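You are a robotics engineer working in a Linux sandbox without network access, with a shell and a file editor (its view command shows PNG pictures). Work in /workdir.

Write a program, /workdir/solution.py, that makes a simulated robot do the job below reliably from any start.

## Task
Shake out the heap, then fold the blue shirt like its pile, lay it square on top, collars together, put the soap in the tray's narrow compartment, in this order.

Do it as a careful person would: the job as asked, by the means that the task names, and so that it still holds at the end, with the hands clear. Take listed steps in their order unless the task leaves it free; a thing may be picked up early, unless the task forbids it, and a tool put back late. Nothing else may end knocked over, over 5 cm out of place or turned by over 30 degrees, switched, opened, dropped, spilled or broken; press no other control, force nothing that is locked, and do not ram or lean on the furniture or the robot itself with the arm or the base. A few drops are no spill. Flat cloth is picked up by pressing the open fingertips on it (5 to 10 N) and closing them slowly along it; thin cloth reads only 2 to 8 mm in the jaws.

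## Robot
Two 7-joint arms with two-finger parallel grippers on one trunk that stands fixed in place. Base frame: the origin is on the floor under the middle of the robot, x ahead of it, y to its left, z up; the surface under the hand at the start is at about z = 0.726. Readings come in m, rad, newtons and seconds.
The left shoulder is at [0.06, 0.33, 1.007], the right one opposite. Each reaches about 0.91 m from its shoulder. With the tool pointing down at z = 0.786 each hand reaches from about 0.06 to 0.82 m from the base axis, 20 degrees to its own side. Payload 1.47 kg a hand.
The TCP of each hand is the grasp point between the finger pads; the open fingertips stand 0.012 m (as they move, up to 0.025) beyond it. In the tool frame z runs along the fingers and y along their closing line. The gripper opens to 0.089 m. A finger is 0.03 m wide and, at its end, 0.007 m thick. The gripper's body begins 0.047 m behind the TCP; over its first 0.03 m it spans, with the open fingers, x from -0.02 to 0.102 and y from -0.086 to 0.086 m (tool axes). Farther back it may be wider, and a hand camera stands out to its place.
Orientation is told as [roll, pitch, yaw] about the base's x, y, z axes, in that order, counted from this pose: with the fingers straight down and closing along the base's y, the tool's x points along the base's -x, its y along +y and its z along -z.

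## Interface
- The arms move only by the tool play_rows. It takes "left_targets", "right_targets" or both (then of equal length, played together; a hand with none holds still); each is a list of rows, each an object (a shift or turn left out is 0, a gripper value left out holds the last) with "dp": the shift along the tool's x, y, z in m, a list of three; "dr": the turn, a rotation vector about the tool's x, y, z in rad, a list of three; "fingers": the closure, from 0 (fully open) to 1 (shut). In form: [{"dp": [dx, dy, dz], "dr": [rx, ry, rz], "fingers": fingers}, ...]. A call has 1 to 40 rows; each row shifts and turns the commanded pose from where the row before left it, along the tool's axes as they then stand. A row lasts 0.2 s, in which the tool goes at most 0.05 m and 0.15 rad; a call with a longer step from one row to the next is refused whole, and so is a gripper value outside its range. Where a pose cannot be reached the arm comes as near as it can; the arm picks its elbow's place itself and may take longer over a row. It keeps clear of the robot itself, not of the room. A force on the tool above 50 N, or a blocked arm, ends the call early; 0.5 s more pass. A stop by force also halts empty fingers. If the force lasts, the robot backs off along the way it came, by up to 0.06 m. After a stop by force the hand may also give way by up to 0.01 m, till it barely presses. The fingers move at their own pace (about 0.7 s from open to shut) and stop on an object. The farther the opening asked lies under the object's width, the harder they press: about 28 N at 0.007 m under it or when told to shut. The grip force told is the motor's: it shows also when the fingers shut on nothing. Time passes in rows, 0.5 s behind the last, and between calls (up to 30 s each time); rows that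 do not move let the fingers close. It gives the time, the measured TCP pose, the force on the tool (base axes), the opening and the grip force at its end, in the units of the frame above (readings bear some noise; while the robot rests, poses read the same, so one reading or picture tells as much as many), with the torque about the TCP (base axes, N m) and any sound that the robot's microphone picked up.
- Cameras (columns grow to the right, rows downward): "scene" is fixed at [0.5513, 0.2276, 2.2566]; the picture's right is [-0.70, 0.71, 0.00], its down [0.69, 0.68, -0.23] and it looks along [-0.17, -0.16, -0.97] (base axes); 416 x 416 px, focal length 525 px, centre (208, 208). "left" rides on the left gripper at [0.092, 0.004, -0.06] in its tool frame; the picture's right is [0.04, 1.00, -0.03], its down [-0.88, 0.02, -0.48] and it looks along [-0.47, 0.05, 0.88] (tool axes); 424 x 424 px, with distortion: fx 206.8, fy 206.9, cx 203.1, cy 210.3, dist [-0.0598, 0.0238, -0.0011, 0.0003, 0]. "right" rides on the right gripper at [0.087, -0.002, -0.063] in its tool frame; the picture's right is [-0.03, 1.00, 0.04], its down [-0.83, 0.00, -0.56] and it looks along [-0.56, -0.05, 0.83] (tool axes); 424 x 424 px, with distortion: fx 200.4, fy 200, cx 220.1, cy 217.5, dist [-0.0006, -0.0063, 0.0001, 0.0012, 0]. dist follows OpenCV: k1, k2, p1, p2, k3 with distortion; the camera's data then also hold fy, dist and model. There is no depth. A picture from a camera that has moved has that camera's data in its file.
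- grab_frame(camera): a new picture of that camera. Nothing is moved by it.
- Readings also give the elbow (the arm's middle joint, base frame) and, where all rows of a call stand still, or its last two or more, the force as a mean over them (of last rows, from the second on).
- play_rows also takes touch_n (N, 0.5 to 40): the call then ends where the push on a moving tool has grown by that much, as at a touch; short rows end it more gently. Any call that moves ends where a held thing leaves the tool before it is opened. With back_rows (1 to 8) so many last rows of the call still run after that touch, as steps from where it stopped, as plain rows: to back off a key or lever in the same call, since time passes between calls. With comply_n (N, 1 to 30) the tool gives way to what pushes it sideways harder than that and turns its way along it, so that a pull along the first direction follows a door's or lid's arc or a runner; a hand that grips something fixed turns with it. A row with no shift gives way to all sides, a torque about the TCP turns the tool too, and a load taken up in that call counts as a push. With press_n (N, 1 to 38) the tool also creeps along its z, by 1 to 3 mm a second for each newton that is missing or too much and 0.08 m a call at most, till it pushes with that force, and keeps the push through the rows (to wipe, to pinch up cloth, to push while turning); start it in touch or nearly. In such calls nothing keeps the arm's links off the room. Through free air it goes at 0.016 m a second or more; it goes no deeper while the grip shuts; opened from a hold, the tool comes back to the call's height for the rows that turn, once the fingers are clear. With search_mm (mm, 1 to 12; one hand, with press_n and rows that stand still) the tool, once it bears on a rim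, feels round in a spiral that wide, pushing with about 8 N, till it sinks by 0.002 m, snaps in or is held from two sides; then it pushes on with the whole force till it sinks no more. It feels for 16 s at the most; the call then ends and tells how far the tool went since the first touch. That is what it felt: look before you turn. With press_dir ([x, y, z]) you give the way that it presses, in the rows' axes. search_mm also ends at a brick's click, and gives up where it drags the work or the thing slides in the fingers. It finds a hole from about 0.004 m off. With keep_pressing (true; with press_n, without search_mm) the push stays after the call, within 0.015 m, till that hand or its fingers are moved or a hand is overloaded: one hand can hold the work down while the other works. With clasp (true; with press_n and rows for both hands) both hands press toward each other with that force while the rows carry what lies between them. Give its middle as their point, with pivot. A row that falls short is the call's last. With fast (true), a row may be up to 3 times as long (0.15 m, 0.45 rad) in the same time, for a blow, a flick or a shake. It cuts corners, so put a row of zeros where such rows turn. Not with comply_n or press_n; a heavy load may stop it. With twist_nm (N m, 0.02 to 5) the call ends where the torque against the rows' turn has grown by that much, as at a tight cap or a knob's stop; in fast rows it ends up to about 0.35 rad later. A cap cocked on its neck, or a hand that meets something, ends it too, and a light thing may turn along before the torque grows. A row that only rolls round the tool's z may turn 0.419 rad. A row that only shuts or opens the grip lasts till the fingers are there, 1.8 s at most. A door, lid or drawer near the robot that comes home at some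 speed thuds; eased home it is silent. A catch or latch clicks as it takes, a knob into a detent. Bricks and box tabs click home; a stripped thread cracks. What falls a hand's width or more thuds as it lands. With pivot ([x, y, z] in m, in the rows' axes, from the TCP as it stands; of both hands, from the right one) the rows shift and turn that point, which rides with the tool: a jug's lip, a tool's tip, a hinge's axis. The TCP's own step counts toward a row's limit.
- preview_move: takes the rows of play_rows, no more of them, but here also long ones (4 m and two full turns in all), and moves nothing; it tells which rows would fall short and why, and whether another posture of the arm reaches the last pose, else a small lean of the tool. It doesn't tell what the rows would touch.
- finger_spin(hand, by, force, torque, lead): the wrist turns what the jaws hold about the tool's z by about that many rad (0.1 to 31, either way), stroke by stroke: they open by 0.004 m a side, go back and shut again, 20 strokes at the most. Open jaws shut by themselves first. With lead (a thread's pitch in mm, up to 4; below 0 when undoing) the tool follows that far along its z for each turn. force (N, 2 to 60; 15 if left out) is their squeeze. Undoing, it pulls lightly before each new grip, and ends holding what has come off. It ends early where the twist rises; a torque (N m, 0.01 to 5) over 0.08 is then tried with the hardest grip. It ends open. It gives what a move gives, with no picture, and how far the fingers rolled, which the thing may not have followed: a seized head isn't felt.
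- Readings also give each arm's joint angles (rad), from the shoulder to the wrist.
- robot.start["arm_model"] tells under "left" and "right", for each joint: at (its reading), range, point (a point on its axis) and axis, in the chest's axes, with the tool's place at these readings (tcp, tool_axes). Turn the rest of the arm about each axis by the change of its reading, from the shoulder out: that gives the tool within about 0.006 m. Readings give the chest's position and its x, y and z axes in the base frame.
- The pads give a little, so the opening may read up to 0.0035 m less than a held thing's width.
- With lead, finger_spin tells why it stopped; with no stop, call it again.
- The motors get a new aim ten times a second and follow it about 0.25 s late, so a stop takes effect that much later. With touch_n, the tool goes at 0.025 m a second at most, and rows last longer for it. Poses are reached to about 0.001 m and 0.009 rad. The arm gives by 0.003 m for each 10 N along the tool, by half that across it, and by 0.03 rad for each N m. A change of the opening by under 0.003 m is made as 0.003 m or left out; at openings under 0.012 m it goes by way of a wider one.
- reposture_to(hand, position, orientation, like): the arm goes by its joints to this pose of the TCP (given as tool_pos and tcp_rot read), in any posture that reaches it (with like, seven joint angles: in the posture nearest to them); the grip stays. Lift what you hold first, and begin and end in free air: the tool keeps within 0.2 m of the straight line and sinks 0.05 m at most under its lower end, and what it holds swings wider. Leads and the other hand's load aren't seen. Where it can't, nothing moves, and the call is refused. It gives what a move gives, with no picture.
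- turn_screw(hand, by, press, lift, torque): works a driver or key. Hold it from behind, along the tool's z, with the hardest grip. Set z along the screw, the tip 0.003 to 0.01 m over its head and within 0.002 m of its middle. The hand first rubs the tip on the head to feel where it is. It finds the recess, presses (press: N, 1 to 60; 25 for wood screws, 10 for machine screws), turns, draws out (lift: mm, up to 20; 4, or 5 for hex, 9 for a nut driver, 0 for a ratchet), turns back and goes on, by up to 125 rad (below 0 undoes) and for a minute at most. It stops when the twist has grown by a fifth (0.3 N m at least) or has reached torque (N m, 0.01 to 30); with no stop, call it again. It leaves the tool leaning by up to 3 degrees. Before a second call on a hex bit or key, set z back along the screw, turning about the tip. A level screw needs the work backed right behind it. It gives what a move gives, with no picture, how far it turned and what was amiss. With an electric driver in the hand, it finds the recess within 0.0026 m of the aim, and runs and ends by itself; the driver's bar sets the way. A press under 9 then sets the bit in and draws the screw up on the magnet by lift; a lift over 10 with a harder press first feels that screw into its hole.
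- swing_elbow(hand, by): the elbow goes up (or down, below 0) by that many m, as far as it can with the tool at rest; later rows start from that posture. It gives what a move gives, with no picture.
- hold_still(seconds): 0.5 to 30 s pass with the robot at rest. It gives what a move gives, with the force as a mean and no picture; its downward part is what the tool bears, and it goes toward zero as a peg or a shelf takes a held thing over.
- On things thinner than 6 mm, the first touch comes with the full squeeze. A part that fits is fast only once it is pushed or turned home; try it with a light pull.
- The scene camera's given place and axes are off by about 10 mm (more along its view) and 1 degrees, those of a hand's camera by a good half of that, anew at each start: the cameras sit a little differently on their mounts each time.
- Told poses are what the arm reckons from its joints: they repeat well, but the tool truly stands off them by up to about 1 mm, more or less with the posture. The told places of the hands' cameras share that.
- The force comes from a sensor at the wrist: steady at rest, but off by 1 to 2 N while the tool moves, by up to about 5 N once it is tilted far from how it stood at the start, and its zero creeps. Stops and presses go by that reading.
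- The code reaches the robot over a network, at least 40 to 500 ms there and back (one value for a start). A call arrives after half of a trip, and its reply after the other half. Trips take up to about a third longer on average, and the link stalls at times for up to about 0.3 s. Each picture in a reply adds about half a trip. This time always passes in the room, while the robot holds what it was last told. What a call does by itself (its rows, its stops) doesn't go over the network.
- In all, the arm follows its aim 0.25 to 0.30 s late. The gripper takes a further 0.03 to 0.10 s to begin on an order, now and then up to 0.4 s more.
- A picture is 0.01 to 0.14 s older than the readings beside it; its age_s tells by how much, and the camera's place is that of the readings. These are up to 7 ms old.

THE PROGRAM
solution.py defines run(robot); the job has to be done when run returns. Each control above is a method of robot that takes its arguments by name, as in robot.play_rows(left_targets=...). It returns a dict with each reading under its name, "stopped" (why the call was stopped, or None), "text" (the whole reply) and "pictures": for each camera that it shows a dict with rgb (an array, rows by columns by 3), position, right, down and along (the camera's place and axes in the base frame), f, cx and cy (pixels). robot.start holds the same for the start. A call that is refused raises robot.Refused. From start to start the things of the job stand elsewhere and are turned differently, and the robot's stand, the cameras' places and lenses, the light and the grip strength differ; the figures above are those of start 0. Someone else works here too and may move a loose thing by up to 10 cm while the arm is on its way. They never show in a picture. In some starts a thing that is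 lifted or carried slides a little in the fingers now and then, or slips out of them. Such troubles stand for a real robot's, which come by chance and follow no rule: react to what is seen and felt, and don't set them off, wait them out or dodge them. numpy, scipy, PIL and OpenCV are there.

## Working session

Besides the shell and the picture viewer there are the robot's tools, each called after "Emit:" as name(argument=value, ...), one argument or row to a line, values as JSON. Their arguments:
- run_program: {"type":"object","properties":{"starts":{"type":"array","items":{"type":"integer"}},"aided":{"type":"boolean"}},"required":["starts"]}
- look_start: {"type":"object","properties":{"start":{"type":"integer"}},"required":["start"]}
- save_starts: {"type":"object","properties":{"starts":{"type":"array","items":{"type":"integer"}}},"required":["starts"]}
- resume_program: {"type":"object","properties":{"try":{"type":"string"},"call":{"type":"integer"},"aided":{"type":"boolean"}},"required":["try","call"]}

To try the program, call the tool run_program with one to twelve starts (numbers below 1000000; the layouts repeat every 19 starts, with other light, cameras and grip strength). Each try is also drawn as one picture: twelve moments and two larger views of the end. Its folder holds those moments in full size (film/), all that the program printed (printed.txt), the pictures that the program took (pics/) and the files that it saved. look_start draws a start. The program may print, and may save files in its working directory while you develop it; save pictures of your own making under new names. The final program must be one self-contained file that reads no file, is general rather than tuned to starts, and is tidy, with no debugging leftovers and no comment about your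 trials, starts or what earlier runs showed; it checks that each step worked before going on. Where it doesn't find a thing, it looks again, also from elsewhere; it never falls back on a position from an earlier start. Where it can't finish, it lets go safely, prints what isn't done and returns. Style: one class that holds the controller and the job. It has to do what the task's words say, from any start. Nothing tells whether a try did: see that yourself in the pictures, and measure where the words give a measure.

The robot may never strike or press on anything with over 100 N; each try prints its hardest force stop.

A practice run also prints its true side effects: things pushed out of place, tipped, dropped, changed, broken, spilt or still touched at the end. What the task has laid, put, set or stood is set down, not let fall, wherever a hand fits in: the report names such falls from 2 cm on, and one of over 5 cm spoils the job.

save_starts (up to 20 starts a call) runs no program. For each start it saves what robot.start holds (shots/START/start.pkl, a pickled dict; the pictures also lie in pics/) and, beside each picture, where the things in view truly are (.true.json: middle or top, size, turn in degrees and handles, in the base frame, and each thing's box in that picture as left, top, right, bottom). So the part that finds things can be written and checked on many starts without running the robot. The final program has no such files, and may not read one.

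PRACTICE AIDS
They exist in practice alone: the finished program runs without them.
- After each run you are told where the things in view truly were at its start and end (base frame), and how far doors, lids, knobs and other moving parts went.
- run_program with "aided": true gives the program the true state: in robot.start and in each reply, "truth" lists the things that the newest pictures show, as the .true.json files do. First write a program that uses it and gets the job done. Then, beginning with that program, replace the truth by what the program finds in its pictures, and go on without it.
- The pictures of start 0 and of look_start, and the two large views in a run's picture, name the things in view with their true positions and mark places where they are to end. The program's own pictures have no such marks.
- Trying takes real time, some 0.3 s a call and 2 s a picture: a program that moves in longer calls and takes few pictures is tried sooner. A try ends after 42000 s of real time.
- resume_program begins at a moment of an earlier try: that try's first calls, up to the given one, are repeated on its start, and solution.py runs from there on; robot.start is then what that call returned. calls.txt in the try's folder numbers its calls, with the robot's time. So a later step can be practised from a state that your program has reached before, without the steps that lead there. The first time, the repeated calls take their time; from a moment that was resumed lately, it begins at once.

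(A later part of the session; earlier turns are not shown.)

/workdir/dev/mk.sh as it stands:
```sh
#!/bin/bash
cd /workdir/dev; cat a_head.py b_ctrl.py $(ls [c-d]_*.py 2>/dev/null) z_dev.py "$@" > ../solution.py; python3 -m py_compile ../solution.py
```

View /workdir/dbg/t.png

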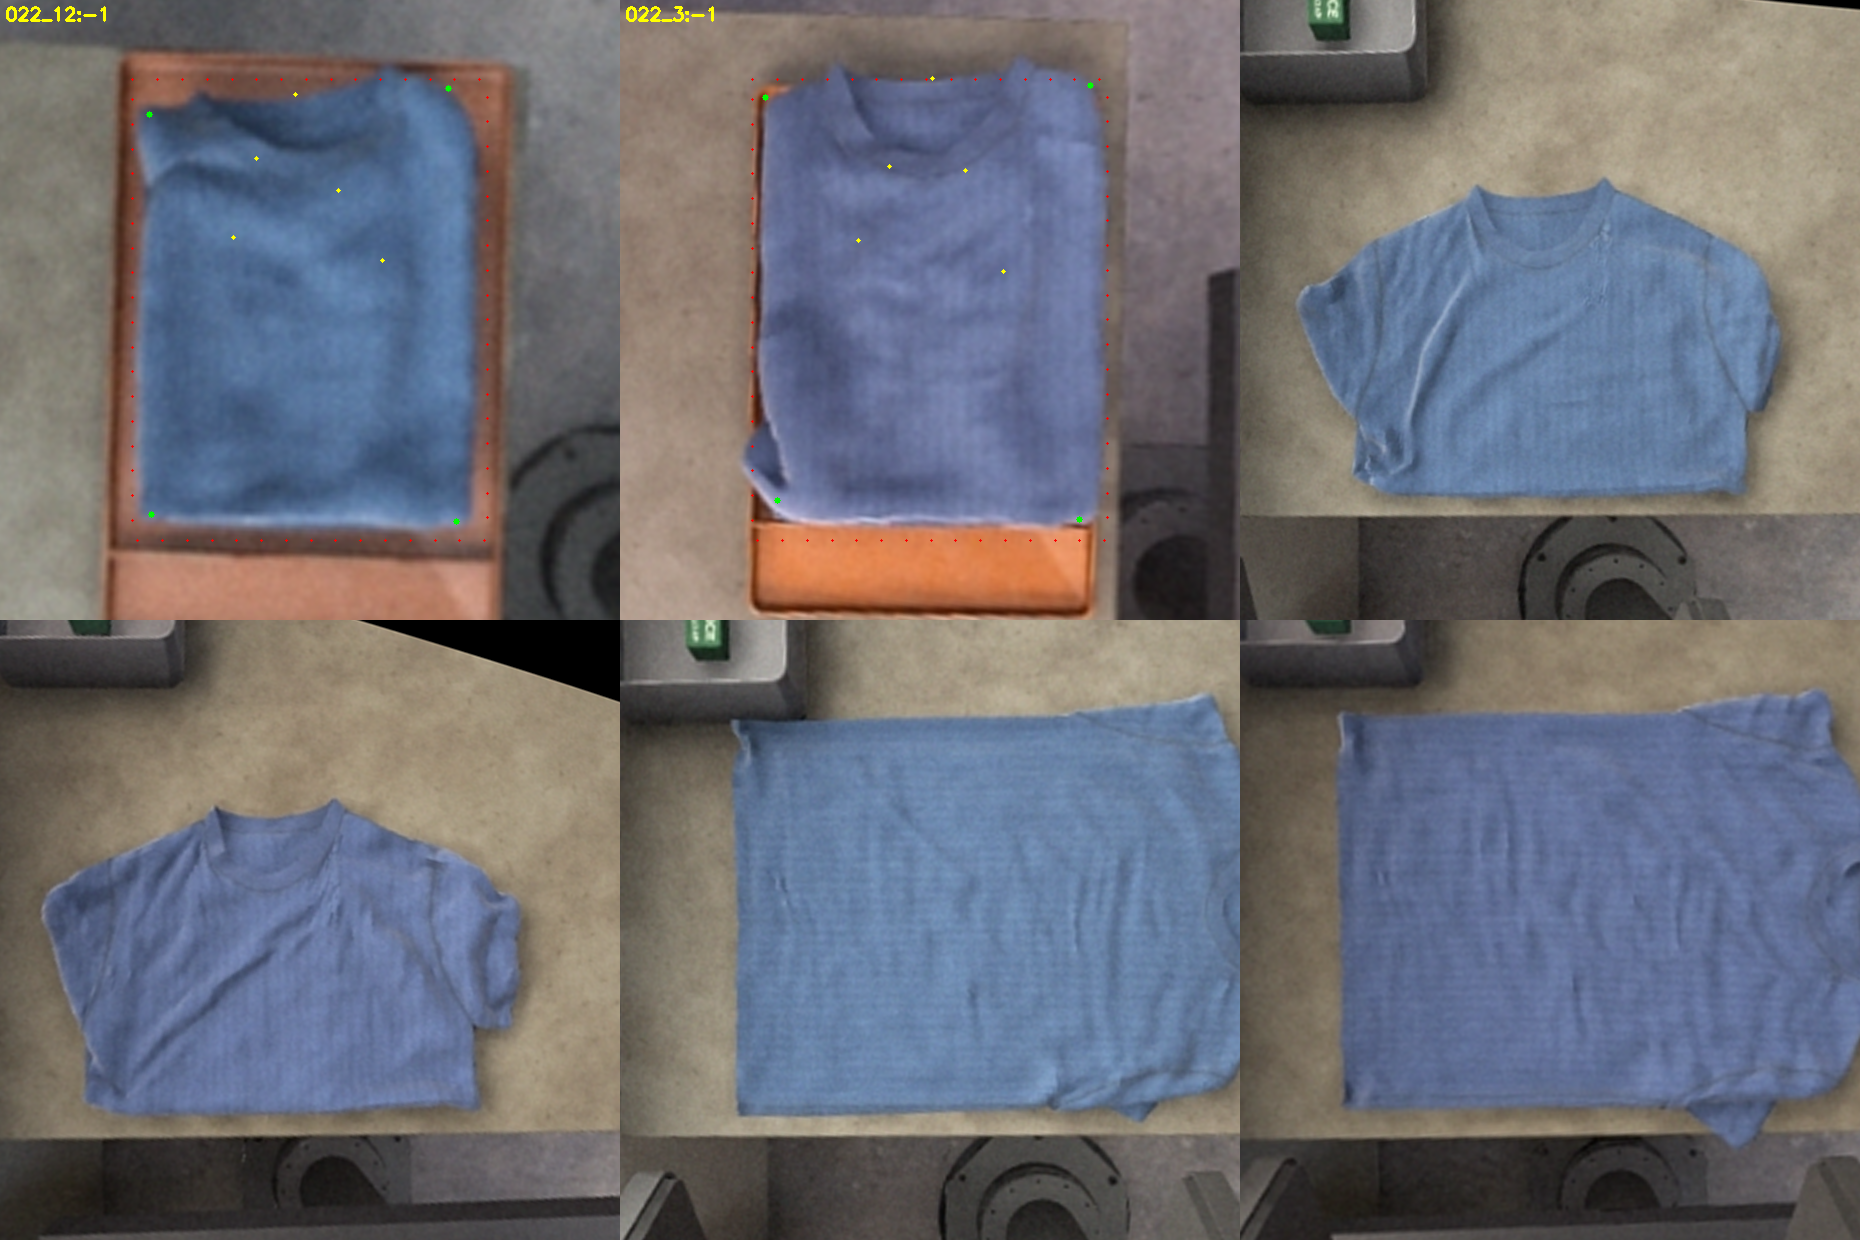

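View /workdir/runs/022_start12/film.png

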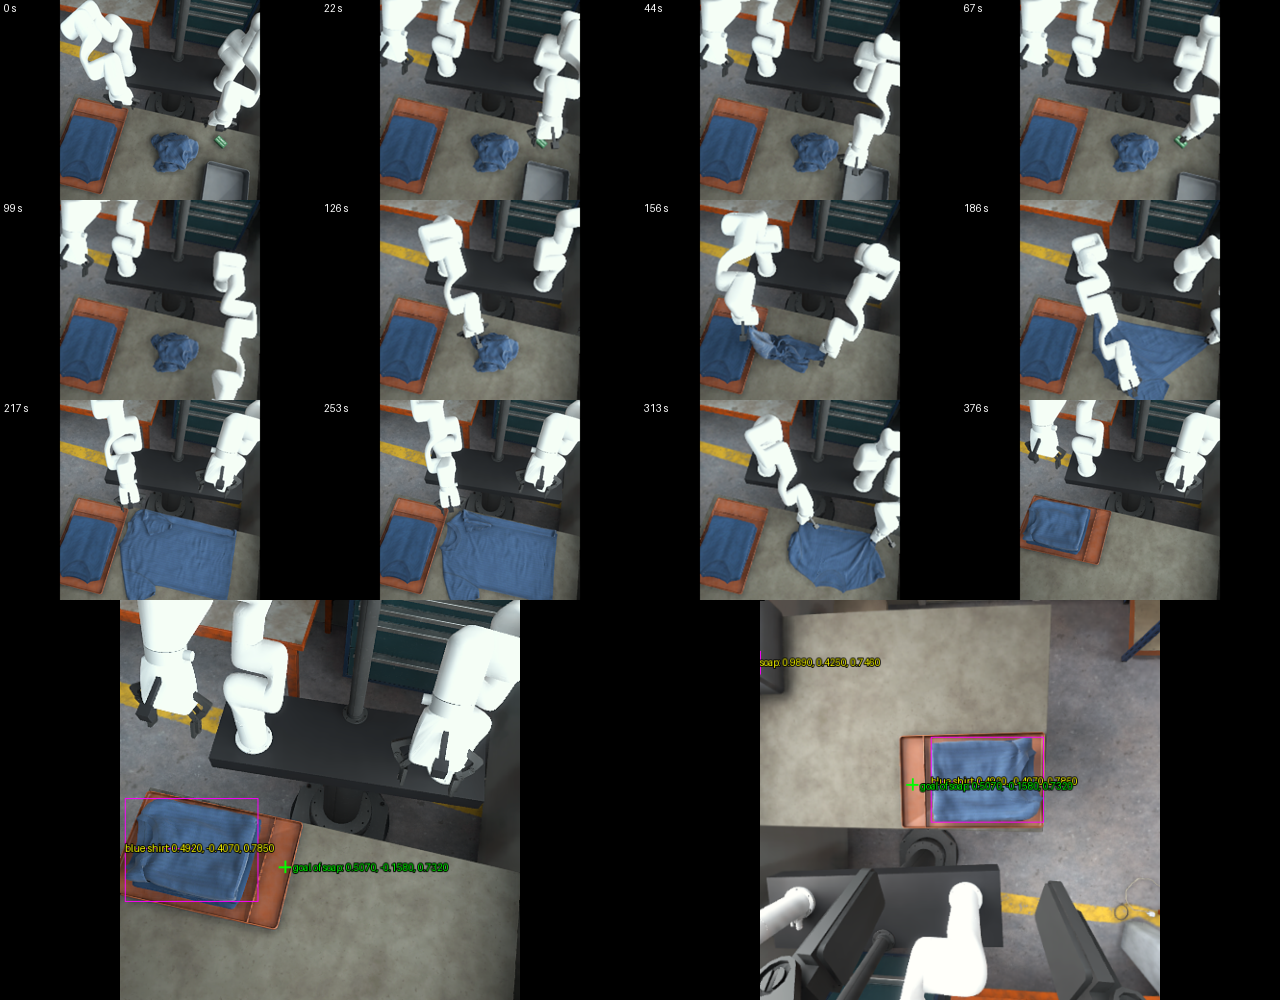

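```bash
cd /workdir; wc -l src/*; cat src/mk.sh; cat src/a_head.py src/b_ctrl.py
```

```text
  151 src/a_head.py
  189 src/b_ctrl.py
   90 src/c_cam.py
   94 src/d_find.py
  123 src/e_cloth.py
  169 src/f_rigid.py
  175 src/g_shirt.py
   11 src/h_job.py
    2 src/mk.sh
   68 src/z_dev.py
 1072 total
#!/bin/bash
cd /workdir/src; cat [a-x]_*.py z_dev.py "$@" > ../solution.py; python3 -m py_compile ../solution.py
"""Shake out a heaped shirt, fold it like its pile, stack it there, and put the soap in the tray."""
from collections import namedtuple

import cv2
import numpy as np
from scipy import ndimage, optimize
from scipy.spatial.transform import Rotation

HANDS = ("left", "right")
CAMERAS = HANDS + ("scene",)
OTHER = {"left": "right", "right": "left"}
SIDE = {"left": 1, "right": -1}
TOLD_ZERO = np.diag([-1.0, 1.0, -1.0])      # tool axes at a told orientation of zero
CAMERA_AHEAD = np.diag([1.0, -1.0, -1.0])   # tool axes with the fingers down and the camera towards +x
UPPER_ARM, FOREARM = 0.2977, 0.351
WRIST_TO_TIP = (0.076, 0.272)               # along the tool's x and z
TIP_TO_CAMERA = (0.09, 0.0, -0.085)
FINGERTIP = 0.025                           # shut fingertips beyond the TCP
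JAWS = 0.089
REACH = 0.909
HALF_BENCH = 0.6
WALL_SIDE = 0.52                            # the left hand keeps to the right of this v
TRAY_RIM, SOAP_TOP, PILE_TOP = 0.017, 0.026, 0.043

# The cut of the shirt: length from the hem, and half width, from the hem's corner to the collar.
HALF_CUT = np.array([[0, 0.241], [0.392, 0.241], [0.380, 0.292], [0.503, 0.368], [0.668, 0.073], [0.65, 0.025]])
CUT = np.vstack([HALF_CUT, HALF_CUT[::-1] * [1, -1]])
SHOULDER = np.array([0.58, 0.23])
HALF_BODY = np.vstack([np.linspace([0, 0.02], [0, 0.21], 8), np.linspace([0.02, 0.241], [0.36, 0.241], 12), np.linspace([0.602, 0.19], HALF_CUT[4], 5)])
BODY = np.vstack([HALF_BODY, HALF_BODY[::-1] * [1, -1]])      # the rim that shows wherever the sleeves lie
CROSS_FOLD, SIDE_FOLD = 0.303, 0.12         # where the folds are pinched: from the hem, and from the middle

Box = namedtuple("Box", "centre angle size")


class Trouble(Exception):
    """A step did not work."""


def unit(angle):
    return np.stack([np.cos(angle), np.sin(angle)], -1)


def heading(vector):
    vector = np.asarray(vector)
    return np.arctan2(vector[..., 1], vector[..., 0])


def wrap(angle, near=0.0, period=2 * np.pi):
    return (angle - near + period / 2) % period - period / 2 + near


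def norm(vector):
    return np.linalg.norm(vector, axis=-1)


def tool_axes(yaw, lean):
    """Tool turned by yaw about the vertical, then tipped so that its fingers lean along the 2-vector lean."""
    yaw, lean = np.asarray(yaw, float), np.asarray(lean, float)
    zero = np.zeros_like(yaw)
    tip = Rotation.from_rotvec(np.stack([lean[..., 1], -lean[..., 0], zero], -1))
    return tip * Rotation.from_rotvec(np.stack([zero, zero, yaw], -1)) * Rotation.from_matrix(CAMERA_AHEAD)


def as_goal(pose):
    return dict(at=pose[:3], yaw=pose[3], lean=pose[4:])


def project(picture, points):
    """Pixel (column, row) of base-frame points; far outside the picture for those the lens cannot see."""
    rays = np.asarray(points, float) - picture["position"]
    depth = np.maximum(rays @ picture["along"], 1e-3)
    x, y = rays @ picture["right"] / depth, rays @ picture["down"] / depth
    k1, k2, p1, p2, k3 = picture.get("dist", np.zeros(5))
    r2 = np.minimum(x * x + y * y, 3.0)
    gain = 1 + r2 * (k1 + r2 * (k2 + r2 * k3))
    x, y = x * gain + 2 * p1 * x * y + p2 * (r2 + 2 * x * x), y * gain + p1 * (r2 + 2 * y * y) + 2 * p2 * x * y
    pixels = np.stack([picture["cx"] + picture["f"] * x, picture["cy"] + picture.get("fy", picture["f"]) * y], -1)
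    return np.where(r2[..., None] < 3.0, pixels - 0.5, -1e3)


def camera_axes(picture):
    return np.stack([picture["right"], picture["down"], picture["along"]], 1)


def remounted(picture, error):
    """The picture with its camera turned and shifted along its own axes by the six values of error."""
    axes = camera_axes(picture)
    right, down, along = (axes @ Rotation.from_rotvec(error[:3]).as_matrix()).T
    return {**picture, "position": picture["position"] + axes @ error[3:], "right": right, "down": down, "along": along}


def blur(image, sigma):
    return cv2.GaussianBlur(image.astype(np.float32), (0, 0), sigma)


def grown(mask, cells):
    """The mask widened by so many cells, or narrowed if that is below zero."""
    if cells < 0:
        return ~grown(~mask, -cells)
    return cv2.distanceTransform((~mask).astype(np.uint8), cv2.DIST_L2, 5) <= cells


def colour_ratio(image, over, under):
    """Log ratio of two colour channels: it hardly changes with the brightness."""
    image = blur(image, 0.8) + 4
    return np.log(image[..., over] / image[..., under])


def largest_blob(mask, clean=3):
    mask = cv2.morphologyEx(mask.astype(np.uint8), cv2.MORPH_OPEN, np.ones((clean, clean), np.uint8))
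    outlines, _ = cv2.findContours(mask, cv2.RETR_EXTERNAL, cv2.CHAIN_APPROX_NONE)
    blob = np.zeros_like(mask)
    if outlines:
        cv2.drawContours(blob, [max(outlines, key=cv2.contourArea)], 0, 1, -1)
    return blob > 0

def flat_axes(angle):
    """Rows: the direction of this heading, and the one to its left."""
    return unit(angle + np.array([0, np.pi / 2]))


def corners(box):
    return box.centre + np.array([[1, 1], [1, -1], [-1, -1], [-1, 1]]) * box.size / 2 @ flat_axes(box.angle)


def box_around(points, near):
    """Smallest box around points, its length taken along the side nearest to the heading near."""
    angle = wrap(np.radians(cv2.minAreaRect(1000 * points.astype(np.float32))[2]), near, np.pi / 2)
    local = points @ flat_axes(angle).T
    return Box((local.min(0) + local.max(0)) / 2 @ flat_axes(angle), angle, np.ptp(local, axis=0))


def resampled(outline, spacing):
    """Evenly spaced points round a closed outline."""
    outline = np.vstack([outline, outline[:1]])
    run = np.r_[0, np.cumsum(norm(np.diff(outline, axis=0)))]
    return np.stack([np.interp(np.arange(0, run[-1], spacing), run, column) for column in outline.T], -1)


def depth_map(mask, cell):
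    """How far each cell lies inside the mask; below zero outside it."""
    inner, outer = (cv2.distanceTransform(part.astype(np.uint8), cv2.DIST_L2, 5) for part in (mask, ~mask))
    return (inner - outer) * cell


def turned(points, angle):
    c, s = np.cos(angle), np.sin(angle)
    return np.stack([c * points[..., 0] - s * points[..., 1], s * points[..., 0] + c * points[..., 1]], -1)



class ShirtJob:
    """Controller and job. Places are given in the bench frame: u inwards from the bench's near edge,
    v to the left of its middle, h above its top."""

    CELL = 0.002
    MAP_U = np.arange(0.80, -0.12, -CELL)
    MAP_V = np.arange(0.70, -0.76, -CELL)

    def __init__(self, robot):
        self.robot = robot
        self.state = robot.start
        self.shoulder = {h: np.array([0.06, 0.33 * SIDE[h], 1.007]) for h in HANDS}
        self.origin = np.array([0.25, 0.0, 0.726])
        self.turn = 0.0
        self.chance = np.random.default_rng(0)
        self.mount = {camera: np.zeros(6) for camera in CAMERAS}
        self.cells = np.stack(np.meshgrid(self.MAP_U, self.MAP_V, indexing="ij"), -1)

    # ---------------------------------------------------------------- frames and motion

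    def call(self, control, **arguments):
        reply = getattr(self.robot, control)(**arguments)
        if "left_tool_pos" in reply:
            self.state = reply
        return reply

    def bench_axes(self):
        c, s = np.cos(self.turn), np.sin(self.turn)
        return np.array([[c, -s, 0], [s, c, 0], [0, 0, 1]])

    def to_base(self, points):
        return np.asarray(points, float) @ self.bench_axes().T + self.origin

    def to_bench(self, points):
        return (np.asarray(points, float) - self.origin) @ self.bench_axes()

    def axes(self, hand):
        """Tool axes of a hand in the base frame, as columns."""
        return Rotation.from_euler("xyz", self.state[hand + "_tcp_rot"]).as_matrix() @ TOLD_ZERO

    def place(self, hand):
        """Place of a hand's fingertips."""
        return self.to_bench(self.state[hand + "_tool_pos"] + FINGERTIP * self.axes(hand)[:, 2])

    def force(self, hand):
        return np.array(self.state[hand + "_wrist_force"]) @ self.bench_axes()

    def holds(self, hand):
        return 0.0008 < self.state[hand + "_gripper_width"] < 0.025

    def from_shoulder(self, hand, points):
        return np.asarray(points, float) - self.to_bench(self.shoulder[hand])[:np.shape(points)[-1]]

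    def outward(self, hand, points):
        """Heading from a hand's shoulder to these places."""
        return heading(self.from_shoulder(hand, points))

    def pose(self, hand):
        """(u, v, h, yaw, lean along u, lean along v) of a hand."""
        axes = self.bench_axes().T @ self.axes(hand)
        flat = norm(axes[:2, 2])
        lean = axes[:2, 2] / max(flat, 1e-9) * np.arctan2(flat, -axes[2, 2])
        camera = CAMERA_AHEAD @ tool_axes(0.0, lean).inv().apply(axes[:, 0])
        place = self.place(hand)
        return np.r_[place, wrap(heading(camera), self.outward(hand, place)), lean]

    def reachable(self, hand, poses):
        """The poses, drawn in to the arm's reach and leaning outwards or inwards as far as that takes."""
        poses = np.array(poses, float)
        arm = self.from_shoulder(hand, poses[:, :3])
        excess = np.maximum(1 - np.sqrt(REACH ** 2 - arm[:, 2] ** 2) / norm(arm[:, :2]), 0)
        poses[:, :2] -= arm[:, :2] * excess[:, None]
        arm = self.from_shoulder(hand, poses[:, :3])
        length, tool = norm(arm), np.hypot(*WRIST_TO_TIP)
        wrist = np.interp(length, [0.765, 0.919], [0.605, 0.642])
        slack = np.arccos(np.clip((length ** 2 + tool ** 2 - wrist ** 2) / (2 * length * tool), -1, 1))
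        least = np.arccos(-arm[:, 2] / norm(arm)) - np.arctan2(*WRIST_TO_TIP) - slack
        room = (norm(arm[:, :2]) - np.interp(arm[:, 2], [0.0, 0.3], [0.18, 0.12])) / tool
        most = np.arcsin(np.minimum(room, 0.9)) + 5 * np.maximum(room - 0.9, 0) - np.arctan2(*WRIST_TO_TIP)
        out = unit(heading(arm))
        lean = (poses[:, 4:] * out).sum(1)
        poses[:, 4:] += out * (np.maximum(np.minimum(lean, most), least) - lean)[:, None]
        return poses

    def move(self, *legs, speed=0.5, **options):
        """Play legs one after the other. A leg maps hands to their goals (at, yaw, lean, gap; each optional)
        and may give its own speed or least number of rows. A goal with a place and no lean is upright.
        Tells whether the hands got there."""
        hands = [h for h in HANDS if any(h in leg for leg in legs)]
        track = {h: [self.pose(h)] for h in hands}
        gaps = {h: [] for h in hands}
        share = np.linspace(0, 1, 25)
        for leg in legs:
            step = 0.198 * min(leg.get("speed", speed), 0.24 if options else 0.74)
            swing = 0.14 if step < 0.05 else 0.36
            lines, cost = {}, np.full(len(share) - 1, 1e-9)
            for h in hands:
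                goal, first = leg.get(h, {}), track[h][-1]
                at = goal.get("at", first[:3])
                last = np.r_[at, goal.get("yaw", first[3]), goal.get("lean", (0, 0) if "at" in goal else first[4:])]
                fit = (lambda poses: self.reachable(h, poses)) if "at" in goal else np.array
                lines[h] = fit(first + share[:, None] * (fit([last])[0] - first))
                lines[h] += (1 - share[:, None]) * (first - lines[h][0])
                axes = tool_axes(lines[h][:, 3], lines[h][:, 4:])
                cost = np.max([cost, (axes[:-1].inv() * axes[1:]).magnitude() / swing,
                               norm(np.diff(lines[h][:, :3] - axes.apply([0, 0, FINGERTIP]), axis=0)) / step], 0)
            cost = np.r_[0, np.cumsum(cost)]
            marks = np.linspace(0, cost[-1], max(leg.get("rows", 1), int(np.ceil(cost[-1]))) + 1)[1:]
            for h in hands:
                track[h] += list(np.stack([np.interp(marks, cost, column) for column in lines[h].T], -1))
                gaps[h] += [leg.get(h, {}).get("gap")] * len(marks)
        rows = {}
        for h in hands:
            poses = np.array(track[h])
            axes = tool_axes(poses[:, 3], poses[:, 4:])
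            shifts = axes[:-1].inv().apply(np.diff(poses[:, :3] - axes.apply([0, 0, FINGERTIP]), axis=0))
            turns = (axes[:-1].inv() * axes[1:]).as_rotvec()
            if norm(shifts).max() > 0.0499 or norm(turns).max() > 0.1499:
                options["fast"] = True
            rows[h] = [{"dp": dp.tolist(), "dr": dr.tolist(), **({} if gap is None else {"fingers": 1 - float(gap) / JAWS})}
                       for dp, dr, gap in zip(shifts, turns, gaps[h])]
        for start in range(0, len(rows[hands[0]]), 40):
            reply = self.call("play_rows", **{h + "_targets": rows[h][start:start + 40] for h in hands}, **options)
            if reply["stopped"] or any(norm(self.place(h) - track[h][:start + 41][-1][:3]) > 0.035 for h in hands):
                return False
        return True

    def go(self, *legs, **options):
        if not self.move(*legs, **options):
            raise Trouble(self.state["stopped"] or "a hand fell short of its goal")

    def shifted(self, hand, by, **more):
        """A goal that keeps the hand's lean."""
        return dict(at=self.place(hand) + by, lean=self.pose(hand)[4:], **more)

    def arm_line(self, hand, pose):
        """Shoulder, elbow, wrist and fingertips at a pose, with the elbow straight above the line to the wrist."""
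        shoulder = self.to_bench(self.shoulder[hand])
        wrist = pose[:3] - tool_axes(pose[3], pose[4:]).apply([WRIST_TO_TIP[0], 0, WRIST_TO_TIP[1]])
        arm = wrist - shoulder
        slope = np.arcsin(arm[2] / norm(arm)) + np.arccos(np.clip((arm @ arm + UPPER_ARM ** 2 - FOREARM ** 2) / (2 * UPPER_ARM * norm(arm)), -1, 1))
        return np.array([shoulder, shoulder + UPPER_ARM * np.r_[np.cos(slope) * unit(heading(arm)), np.sin(slope)], wrist, pose[:3]])

    def reposture(self, hand, pose):
        """Go to a pose by the joints, ending with the elbow straight above the line to the wrist."""
        shoulder, elbow, wrist, _ = self.arm_line(hand, pose)
        out = heading(wrist - shoulder)
        lift = np.arctan2((elbow - shoulder)[:2] @ unit(out), (elbow - shoulder)[2]) - 0.177
        bend = np.arccos(np.clip((elbow - shoulder) @ (wrist - elbow) / UPPER_ARM / norm(wrist - elbow), -1, 1)) + 0.4
        like = [-SIDE[hand] * (out + self.turn), lift, 0, bend, 0, np.pi - pose[4:] @ unit(out) - lift - bend, SIDE[hand] * wrap(pose[3] - out)]
        axes = self.bench_axes() @ tool_axes(pose[3], pose[4:]).as_matrix()
        self.call("reposture_to", hand=hand, position=(self.to_base(pose[:3]) - FINGERTIP * axes[:, 2]).tolist(), like=[float(q) for q in like],
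                  orientation=Rotation.from_matrix(axes @ TOLD_ZERO).as_euler("xyz").tolist())

    def travel(self, goals):
        """Take empty hands through free air to their goals by the joints, which keeps the elbows up."""
        for hands in (list(goals), list(goals)[::-1]):
            try:
                for h in hands:
                    pose = self.reachable(h, [[*goals[h]["at"], goals[h]["yaw"], *goals[h].get("lean", (0, 0))]])[0]
                    if norm(pose - self.pose(h)) > 0.03:
                        self.reposture(h, pose)
                return
            except self.robot.Refused:
                pass
        self.go(goals)

    def straighten(self, hand):
        """Bring back an elbow that has wandered sideways; the hand has to be in free air."""
        joints = self.state[hand + "_joint angles"]
        if max(abs(joints[2]), abs(joints[4])) > 0.7:
            self.reposture(hand, self.pose(hand))

    def farthest(self, hand, v, height, spare=0.015):
        """The greatest u that a hand reaches at this v and height."""
        shoulder = self.to_bench(self.shoulder[hand])
        return shoulder[0] + np.sqrt(max((REACH - spare) ** 2 - (v - shoulder[1]) ** 2 - (height - shoulder[2]) ** 2, 0))

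    def level_grip(self, hand, at, yaw, **more):
        """A goal near this yaw with both fingertips equally high, leaning only as far as the reach demands."""
        out = self.outward(hand, at)
        lean = self.reachable(hand, [[*at, 0, 0, 0]])[0, 4:] @ unit(out)
        if abs(lean) > 0.03:
            play = np.interp(abs(lean), [0.3, 0.8], [0.7, 0.2])
            yaw = np.clip(wrap(yaw, out, np.pi), out - play, out + play)
            lean /= np.cos(yaw - out)
        return dict(at=np.add(at, [0, 0, 0.015 * abs(np.sin(lean))]), yaw=yaw, lean=lean * unit(yaw), **more)
```

```bash
cd /workdir; cat src/c_cam.py src/d_find.py
```

```text
    # ---------------------------------------------------------------- cameras

    def picture(self, camera):
        return remounted(self.call("grab_frame", camera=camera)["pictures"][camera], self.mount[camera])

    def view_pose(self, hand, eye, target, yaw=None):
        """The pose that has a hand's camera at eye, with the target in the middle of what the fingers leave free."""
        yaw = self.outward(hand, target) if yaw is None else yaw
        lean = (np.arctan2(np.subtract(target, eye[:2]) @ unit(yaw), eye[2]) + 0.33) * unit(yaw)
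        return self.reachable(hand, [[*(eye - tool_axes(yaw, lean).apply(TIP_TO_CAMERA)), yaw, *lean]])[0]

    def pose_above(self, hand, target, height):
        arm = self.from_shoulder(hand, target)
        back = norm(arm) - np.clip(norm(arm) - 0.2 * height, 0.38, 0.72)
        return self.view_pose(hand, np.r_[target - back * unit(heading(arm)), height], target)

    def rest_pose(self, hand):
        """At rest the left hand watches the free part of the bench and the right one the tray."""
        if hand == "left":
            return self.view_pose(hand, np.array([0.12, 0.17, 0.68]), [0.29, 0.17], 0.0)
        return self.pose_above(hand, self.tray.centre, 0.66)

    def rest(self, *hands):
        self.travel({h: as_goal(self.rest_pose(h)) for h in hands or HANDS})

    def look_at(self, hand, target, height):
        self.travel({hand: as_goal(self.pose_above(hand, target, height))})
        return self.picture(hand)

    def top_view(self, picture, height=0.003):
        """The picture laid on the map of the bench at this height, and which cells it covers."""
        coarse = cv2.resize(self.cells, None, fx=0.2, fy=0.2, interpolation=cv2.INTER_AREA)
        pixels = project(picture, self.to_base(np.dstack([coarse, np.full(coarse.shape[:2], height)])))
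        pixels = cv2.resize(pixels.astype(np.float32), self.cells.shape[1::-1], interpolation=cv2.INTER_LINEAR)
        seen = ((pixels > 1) & (pixels < len(picture["rgb"]) - 2)).all(-1)
        return cv2.remap(np.ascontiguousarray(picture["rgb"]), pixels, None, cv2.INTER_LINEAR), seen

    def bench_grain(self, picture):
        """The mottling of the bench top in a picture, and where that top is bare."""
        view, seen = self.top_view(picture, 0.0)
        u, v = self.cells[..., 0], self.cells[..., 1]
        area = seen & (u > 0.02) & (u < 0.75) & (v > -0.6) & (v < 0.45)
        grey = np.log(view.sum(-1) + 12.0)
        bare = area.copy()
        for tone, spread in ((colour_ratio(view, 2, 0), 0.22), (grey, 0.6)):
            bare &= np.abs(blur(tone, 2) - np.median(tone[area & (np.abs(v) < 0.3)])) < spread
        return np.tanh((blur(grey, 1.8) - blur(grey, 8)) / 0.04), bare

    def calibrate(self, shots):
        """Find how the cameras sit on their mounts, and the bench's height, from patches of the bench top
        that two pictures share."""
        half, search = 20, 18
        grains = [self.bench_grain(picture) for _, picture in shots]
        pairs, places = [], []
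        for a, (grain_a, bare_a) in enumerate(grains):
            for b, (grain_b, bare_b) in enumerate(grains[:a]):
                shared = grown(bare_a & bare_b, -half)
                for row, column in np.argwhere(shared[40:-40:16, 40:-40:16]) * 16 + 40:
                    around = lambda image, r: image[row - r:row + r + 1, column - r:column + r + 1]
                    match = cv2.matchTemplate(around(grain_b, half + search), around(grain_a, half), cv2.TM_CCOEFF_NORMED)
                    i, j = np.unravel_index(match.argmax(), match.shape)
                    if match[i, j] > 0.55 and 0 < min(i, j) and max(i, j) < 2 * search and (match > 0.85 * match[i, j]).sum() < 40:
                        peak = [(line[2] - line[0]) / (4 * line[1] - 2 * line[0] - 2 * line[2] + 1e-9)
                                for line in (match[i - 1:i + 2, j], match[i, j - 1:j + 2])]
                        at = self.cells[row, column]
                        pairs.append((a, b))
                        places.append([[*at, 0], [*(at - (np.array([i, j]) + peak - search) * self.CELL), 0]])
        if len(pairs) < 40:
            raise Trouble("the bench top is not seen well enough")
        pairs, places = np.array(pairs), self.to_base(places)
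        axes = np.array([camera_axes(picture) for _, picture in shots])[pairs]
        eyes = np.array([picture["position"] for _, picture in shots])[pairs]
        cameras = np.array([CAMERAS.index(camera) for camera, _ in shots])[pairs]
        rays = np.einsum("nkji,nkj->nki", axes, places - eyes)
        doubt = np.r_[np.repeat([0.012, 0.005, 0.012, 0.005, 0.02, 0.015], 3), 0.015]

        def misfit(scaled):
            errors = (scaled * doubt)[:-1].reshape(-1, 6)
            turned = np.einsum("nkij,nkj->nki", axes @ Rotation.from_rotvec(errors[:, :3]).as_matrix()[cameras], rays)
            moved = eyes + np.einsum("nkij,nkj->nki", axes, errors[cameras, 3:])
            hits = moved + turned * (self.origin[2] + scaled[-1] * doubt[-1] - moved[..., 2:]) / turned[..., 2:]
            return (hits[:, 0] - hits[:, 1])[:, :2]

        scaled = np.zeros(len(doubt))
        for tolerance in (0.03, 0.01, 0.005, 0.003, 0.002, 0.0015):
            weight = 1 / (1 + (norm(misfit(scaled)) / tolerance) ** 2)[:, None] / tolerance
            scaled = optimize.least_squares(lambda x: np.r_[(misfit(x) * weight).ravel(), x], scaled, max_nfev=4).x
        self.mount = dict(zip(CAMERAS, (scaled * doubt)[:-1].reshape(-1, 6)))
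        self.origin[2] += scaled[-1] * doubt[-1]

    # ---------------------------------------------------------------- finding the rigid things

    def sample(self, image, points):
        """Values of a map at places on the bench."""
        index = (self.cells[0, 0] - points) / self.CELL
        return ndimage.map_coordinates(image.astype(np.float32), np.moveaxis(index, -1, 0), order=1, mode="nearest")

    def inside(self, box, margin=0.0):
        return (np.abs((self.cells - box.centre) @ flat_axes(box.angle).T) < box.size / 2 + margin).all(-1)

    def tints(self, picture, height):
        """Maps of how much bluer and how much greener than the bench top things are."""
        view, seen = self.top_view(picture, height)
        blue, green = colour_ratio(view, 2, 0), colour_ratio(view, 1, 0)
        u, v = self.cells[..., 0], self.cells[..., 1]
        bench = seen & (u > 0) & (u < 0.75) & (np.abs(v) < 0.55) & (blue > -0.7) & (blue < 0.25) & (view.max(-1) < 220)
        if not bench.any():
            raise Trouble("the bench is not in view")
        return [(tint - np.median(tint[bench])) * seen for tint in (blue, green)]

    def find_tray(self, picture, near):
        blue, green = self.tints(picture, TRAY_RIM)
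        orange = (blue < -0.45) & (green < -0.25)
        orange &= grown(largest_blob(grown(orange, 12) | (blue > 0.4) & grown(orange, 60)), 2)
        orange &= grown(grown(orange, -2), 6)
        if orange.sum() < 1500:
            return None
        return box_around(self.cells[orange], near)

    def find_pile(self, picture, tray, height=0.04):
        blue, _ = self.tints(picture, height)
        pile = largest_blob((blue > 0.15) & self.inside(tray, 0.01), 7)
        return box_around(self.cells[pile], tray.angle) if pile.sum() * self.CELL ** 2 > 0.07 else None

    def find_soap(self, picture):
        blue, green = self.tints(picture, SOAP_TOP)
        green = blur(np.minimum(green - 0.6 * blue, green), 1.5) * (np.abs(self.cells[..., 1]) < 0.6) * (self.cells[..., 0] > -0.04)
        soap = green > max(0.12, 0.4 * green.max())
        soap = largest_blob(grown(grown(soap, 4), -4), 5)
        if not 0.002 < soap.sum() * self.CELL ** 2 < 0.008:
            return None
        box = box_around(self.cells[soap], 0.0)
        return box if box.size[0] > box.size[1] else box_around(self.cells[soap], np.pi / 2)

    def lines_in(self, pictures, height, feature):
        """Map of the lines that the pictures agree on at this height."""
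        total, count = 0.0, 0.3
        for picture in pictures:
            view, seen = self.top_view(picture, height)
            seen = grown(seen, -5)
            total, count = total + np.tanh(feature(np.log(view + 8.0))) * seen, count + seen
        return total / count

    def find_bench(self, pictures, tray):
        """Put the bench frame, which is roughly right already, on the bench's near and right edges."""
        def edge(axis, offsets, stretch, angles):
            steps = self.lines_in(pictures, 0.0, lambda view: norm(np.gradient(blur(view, 1.5), axis=axis)) / 0.06)
            grid = np.stack(np.meshgrid(offsets, stretch, indexing="ij")[::1 - 2 * axis], -1)
            score = np.array([np.percentile(self.sample(steps, grid @ flat_axes(a)), [15, 30, 50], axis=1).mean(0) for a in angles])
            best = score.max(0)
            row = np.nonzero((best == ndimage.maximum_filter1d(best, 11)) & (best >= (0.6, 1)[axis] * best.max()))[0][-1]
            return offsets[row], angles[score[:, row].argmax()]

        near, angle = edge(0, np.arange(-0.08, 0.06, 0.002), np.arange(-0.2, 0.35, 0.01), np.arange(-0.15, 0.15, 0.004))
        side = (corners(tray) @ flat_axes(angle)[1]).min()
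        right, _ = edge(1, side - np.arange(0.006, 0.09, 0.002), near + np.arange(0.02, 0.78, 0.01), [angle])
        self.shift_frame(np.array([near, right + HALF_BENCH]) @ flat_axes(angle), angle)

    def shift_frame(self, origin, angle):
        self.origin = self.to_base([*origin, 0])
        self.turn += angle

    def find_basket(self, pictures, near, heights):
        """The basket's rim, a thin bright line, within 0.1 m of a place: its box and its height."""
        offsets = np.arange(-0.28, 0.28, 0.003)
        grid = np.stack(np.meshgrid(offsets, offsets, indexing="ij"), -1)
        best = (0.2, None, None)
        for height in heights:
            rim = self.lines_in(pictures, height, lambda view: (blur(view, 1) - blur(view, 3)).mean(-1) / 0.06)
            for angle in np.arange(-0.7, 0.7, 0.02):
                turned = self.sample(rim, near + grid @ flat_axes(angle))
                sides = []
                for lines, run, halves in ((turned, 55, range(40, 60)), (turned.T, 75, range(31, 46))):
                    lines = ndimage.uniform_filter1d(lines, run, axis=1, mode="constant")
                    pairs = np.array([np.roll(lines, k // 2, 0) + np.roll(lines, -k // 2, 0) for k in range(2 * halves[0], 2 * halves[-1])])
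                    sides.append((pairs.max(0), pairs.argmax(0) + 2 * halves[0]))
                score = (sides[0][0] + sides[1][0].T) / 4 * (np.abs(grid) < 0.11).all(-1)
                i, j = np.unravel_index(score.argmax(), score.shape)
                if score[i, j] > best[0]:
                    size = 0.003 * np.array([sides[0][1][i, j], sides[1][1][j, i]])
                    best = (score[i, j], Box(near + grid[i, j] @ flat_axes(angle), angle, size), height)
        self.score = best[0]
        return best[1:]
```

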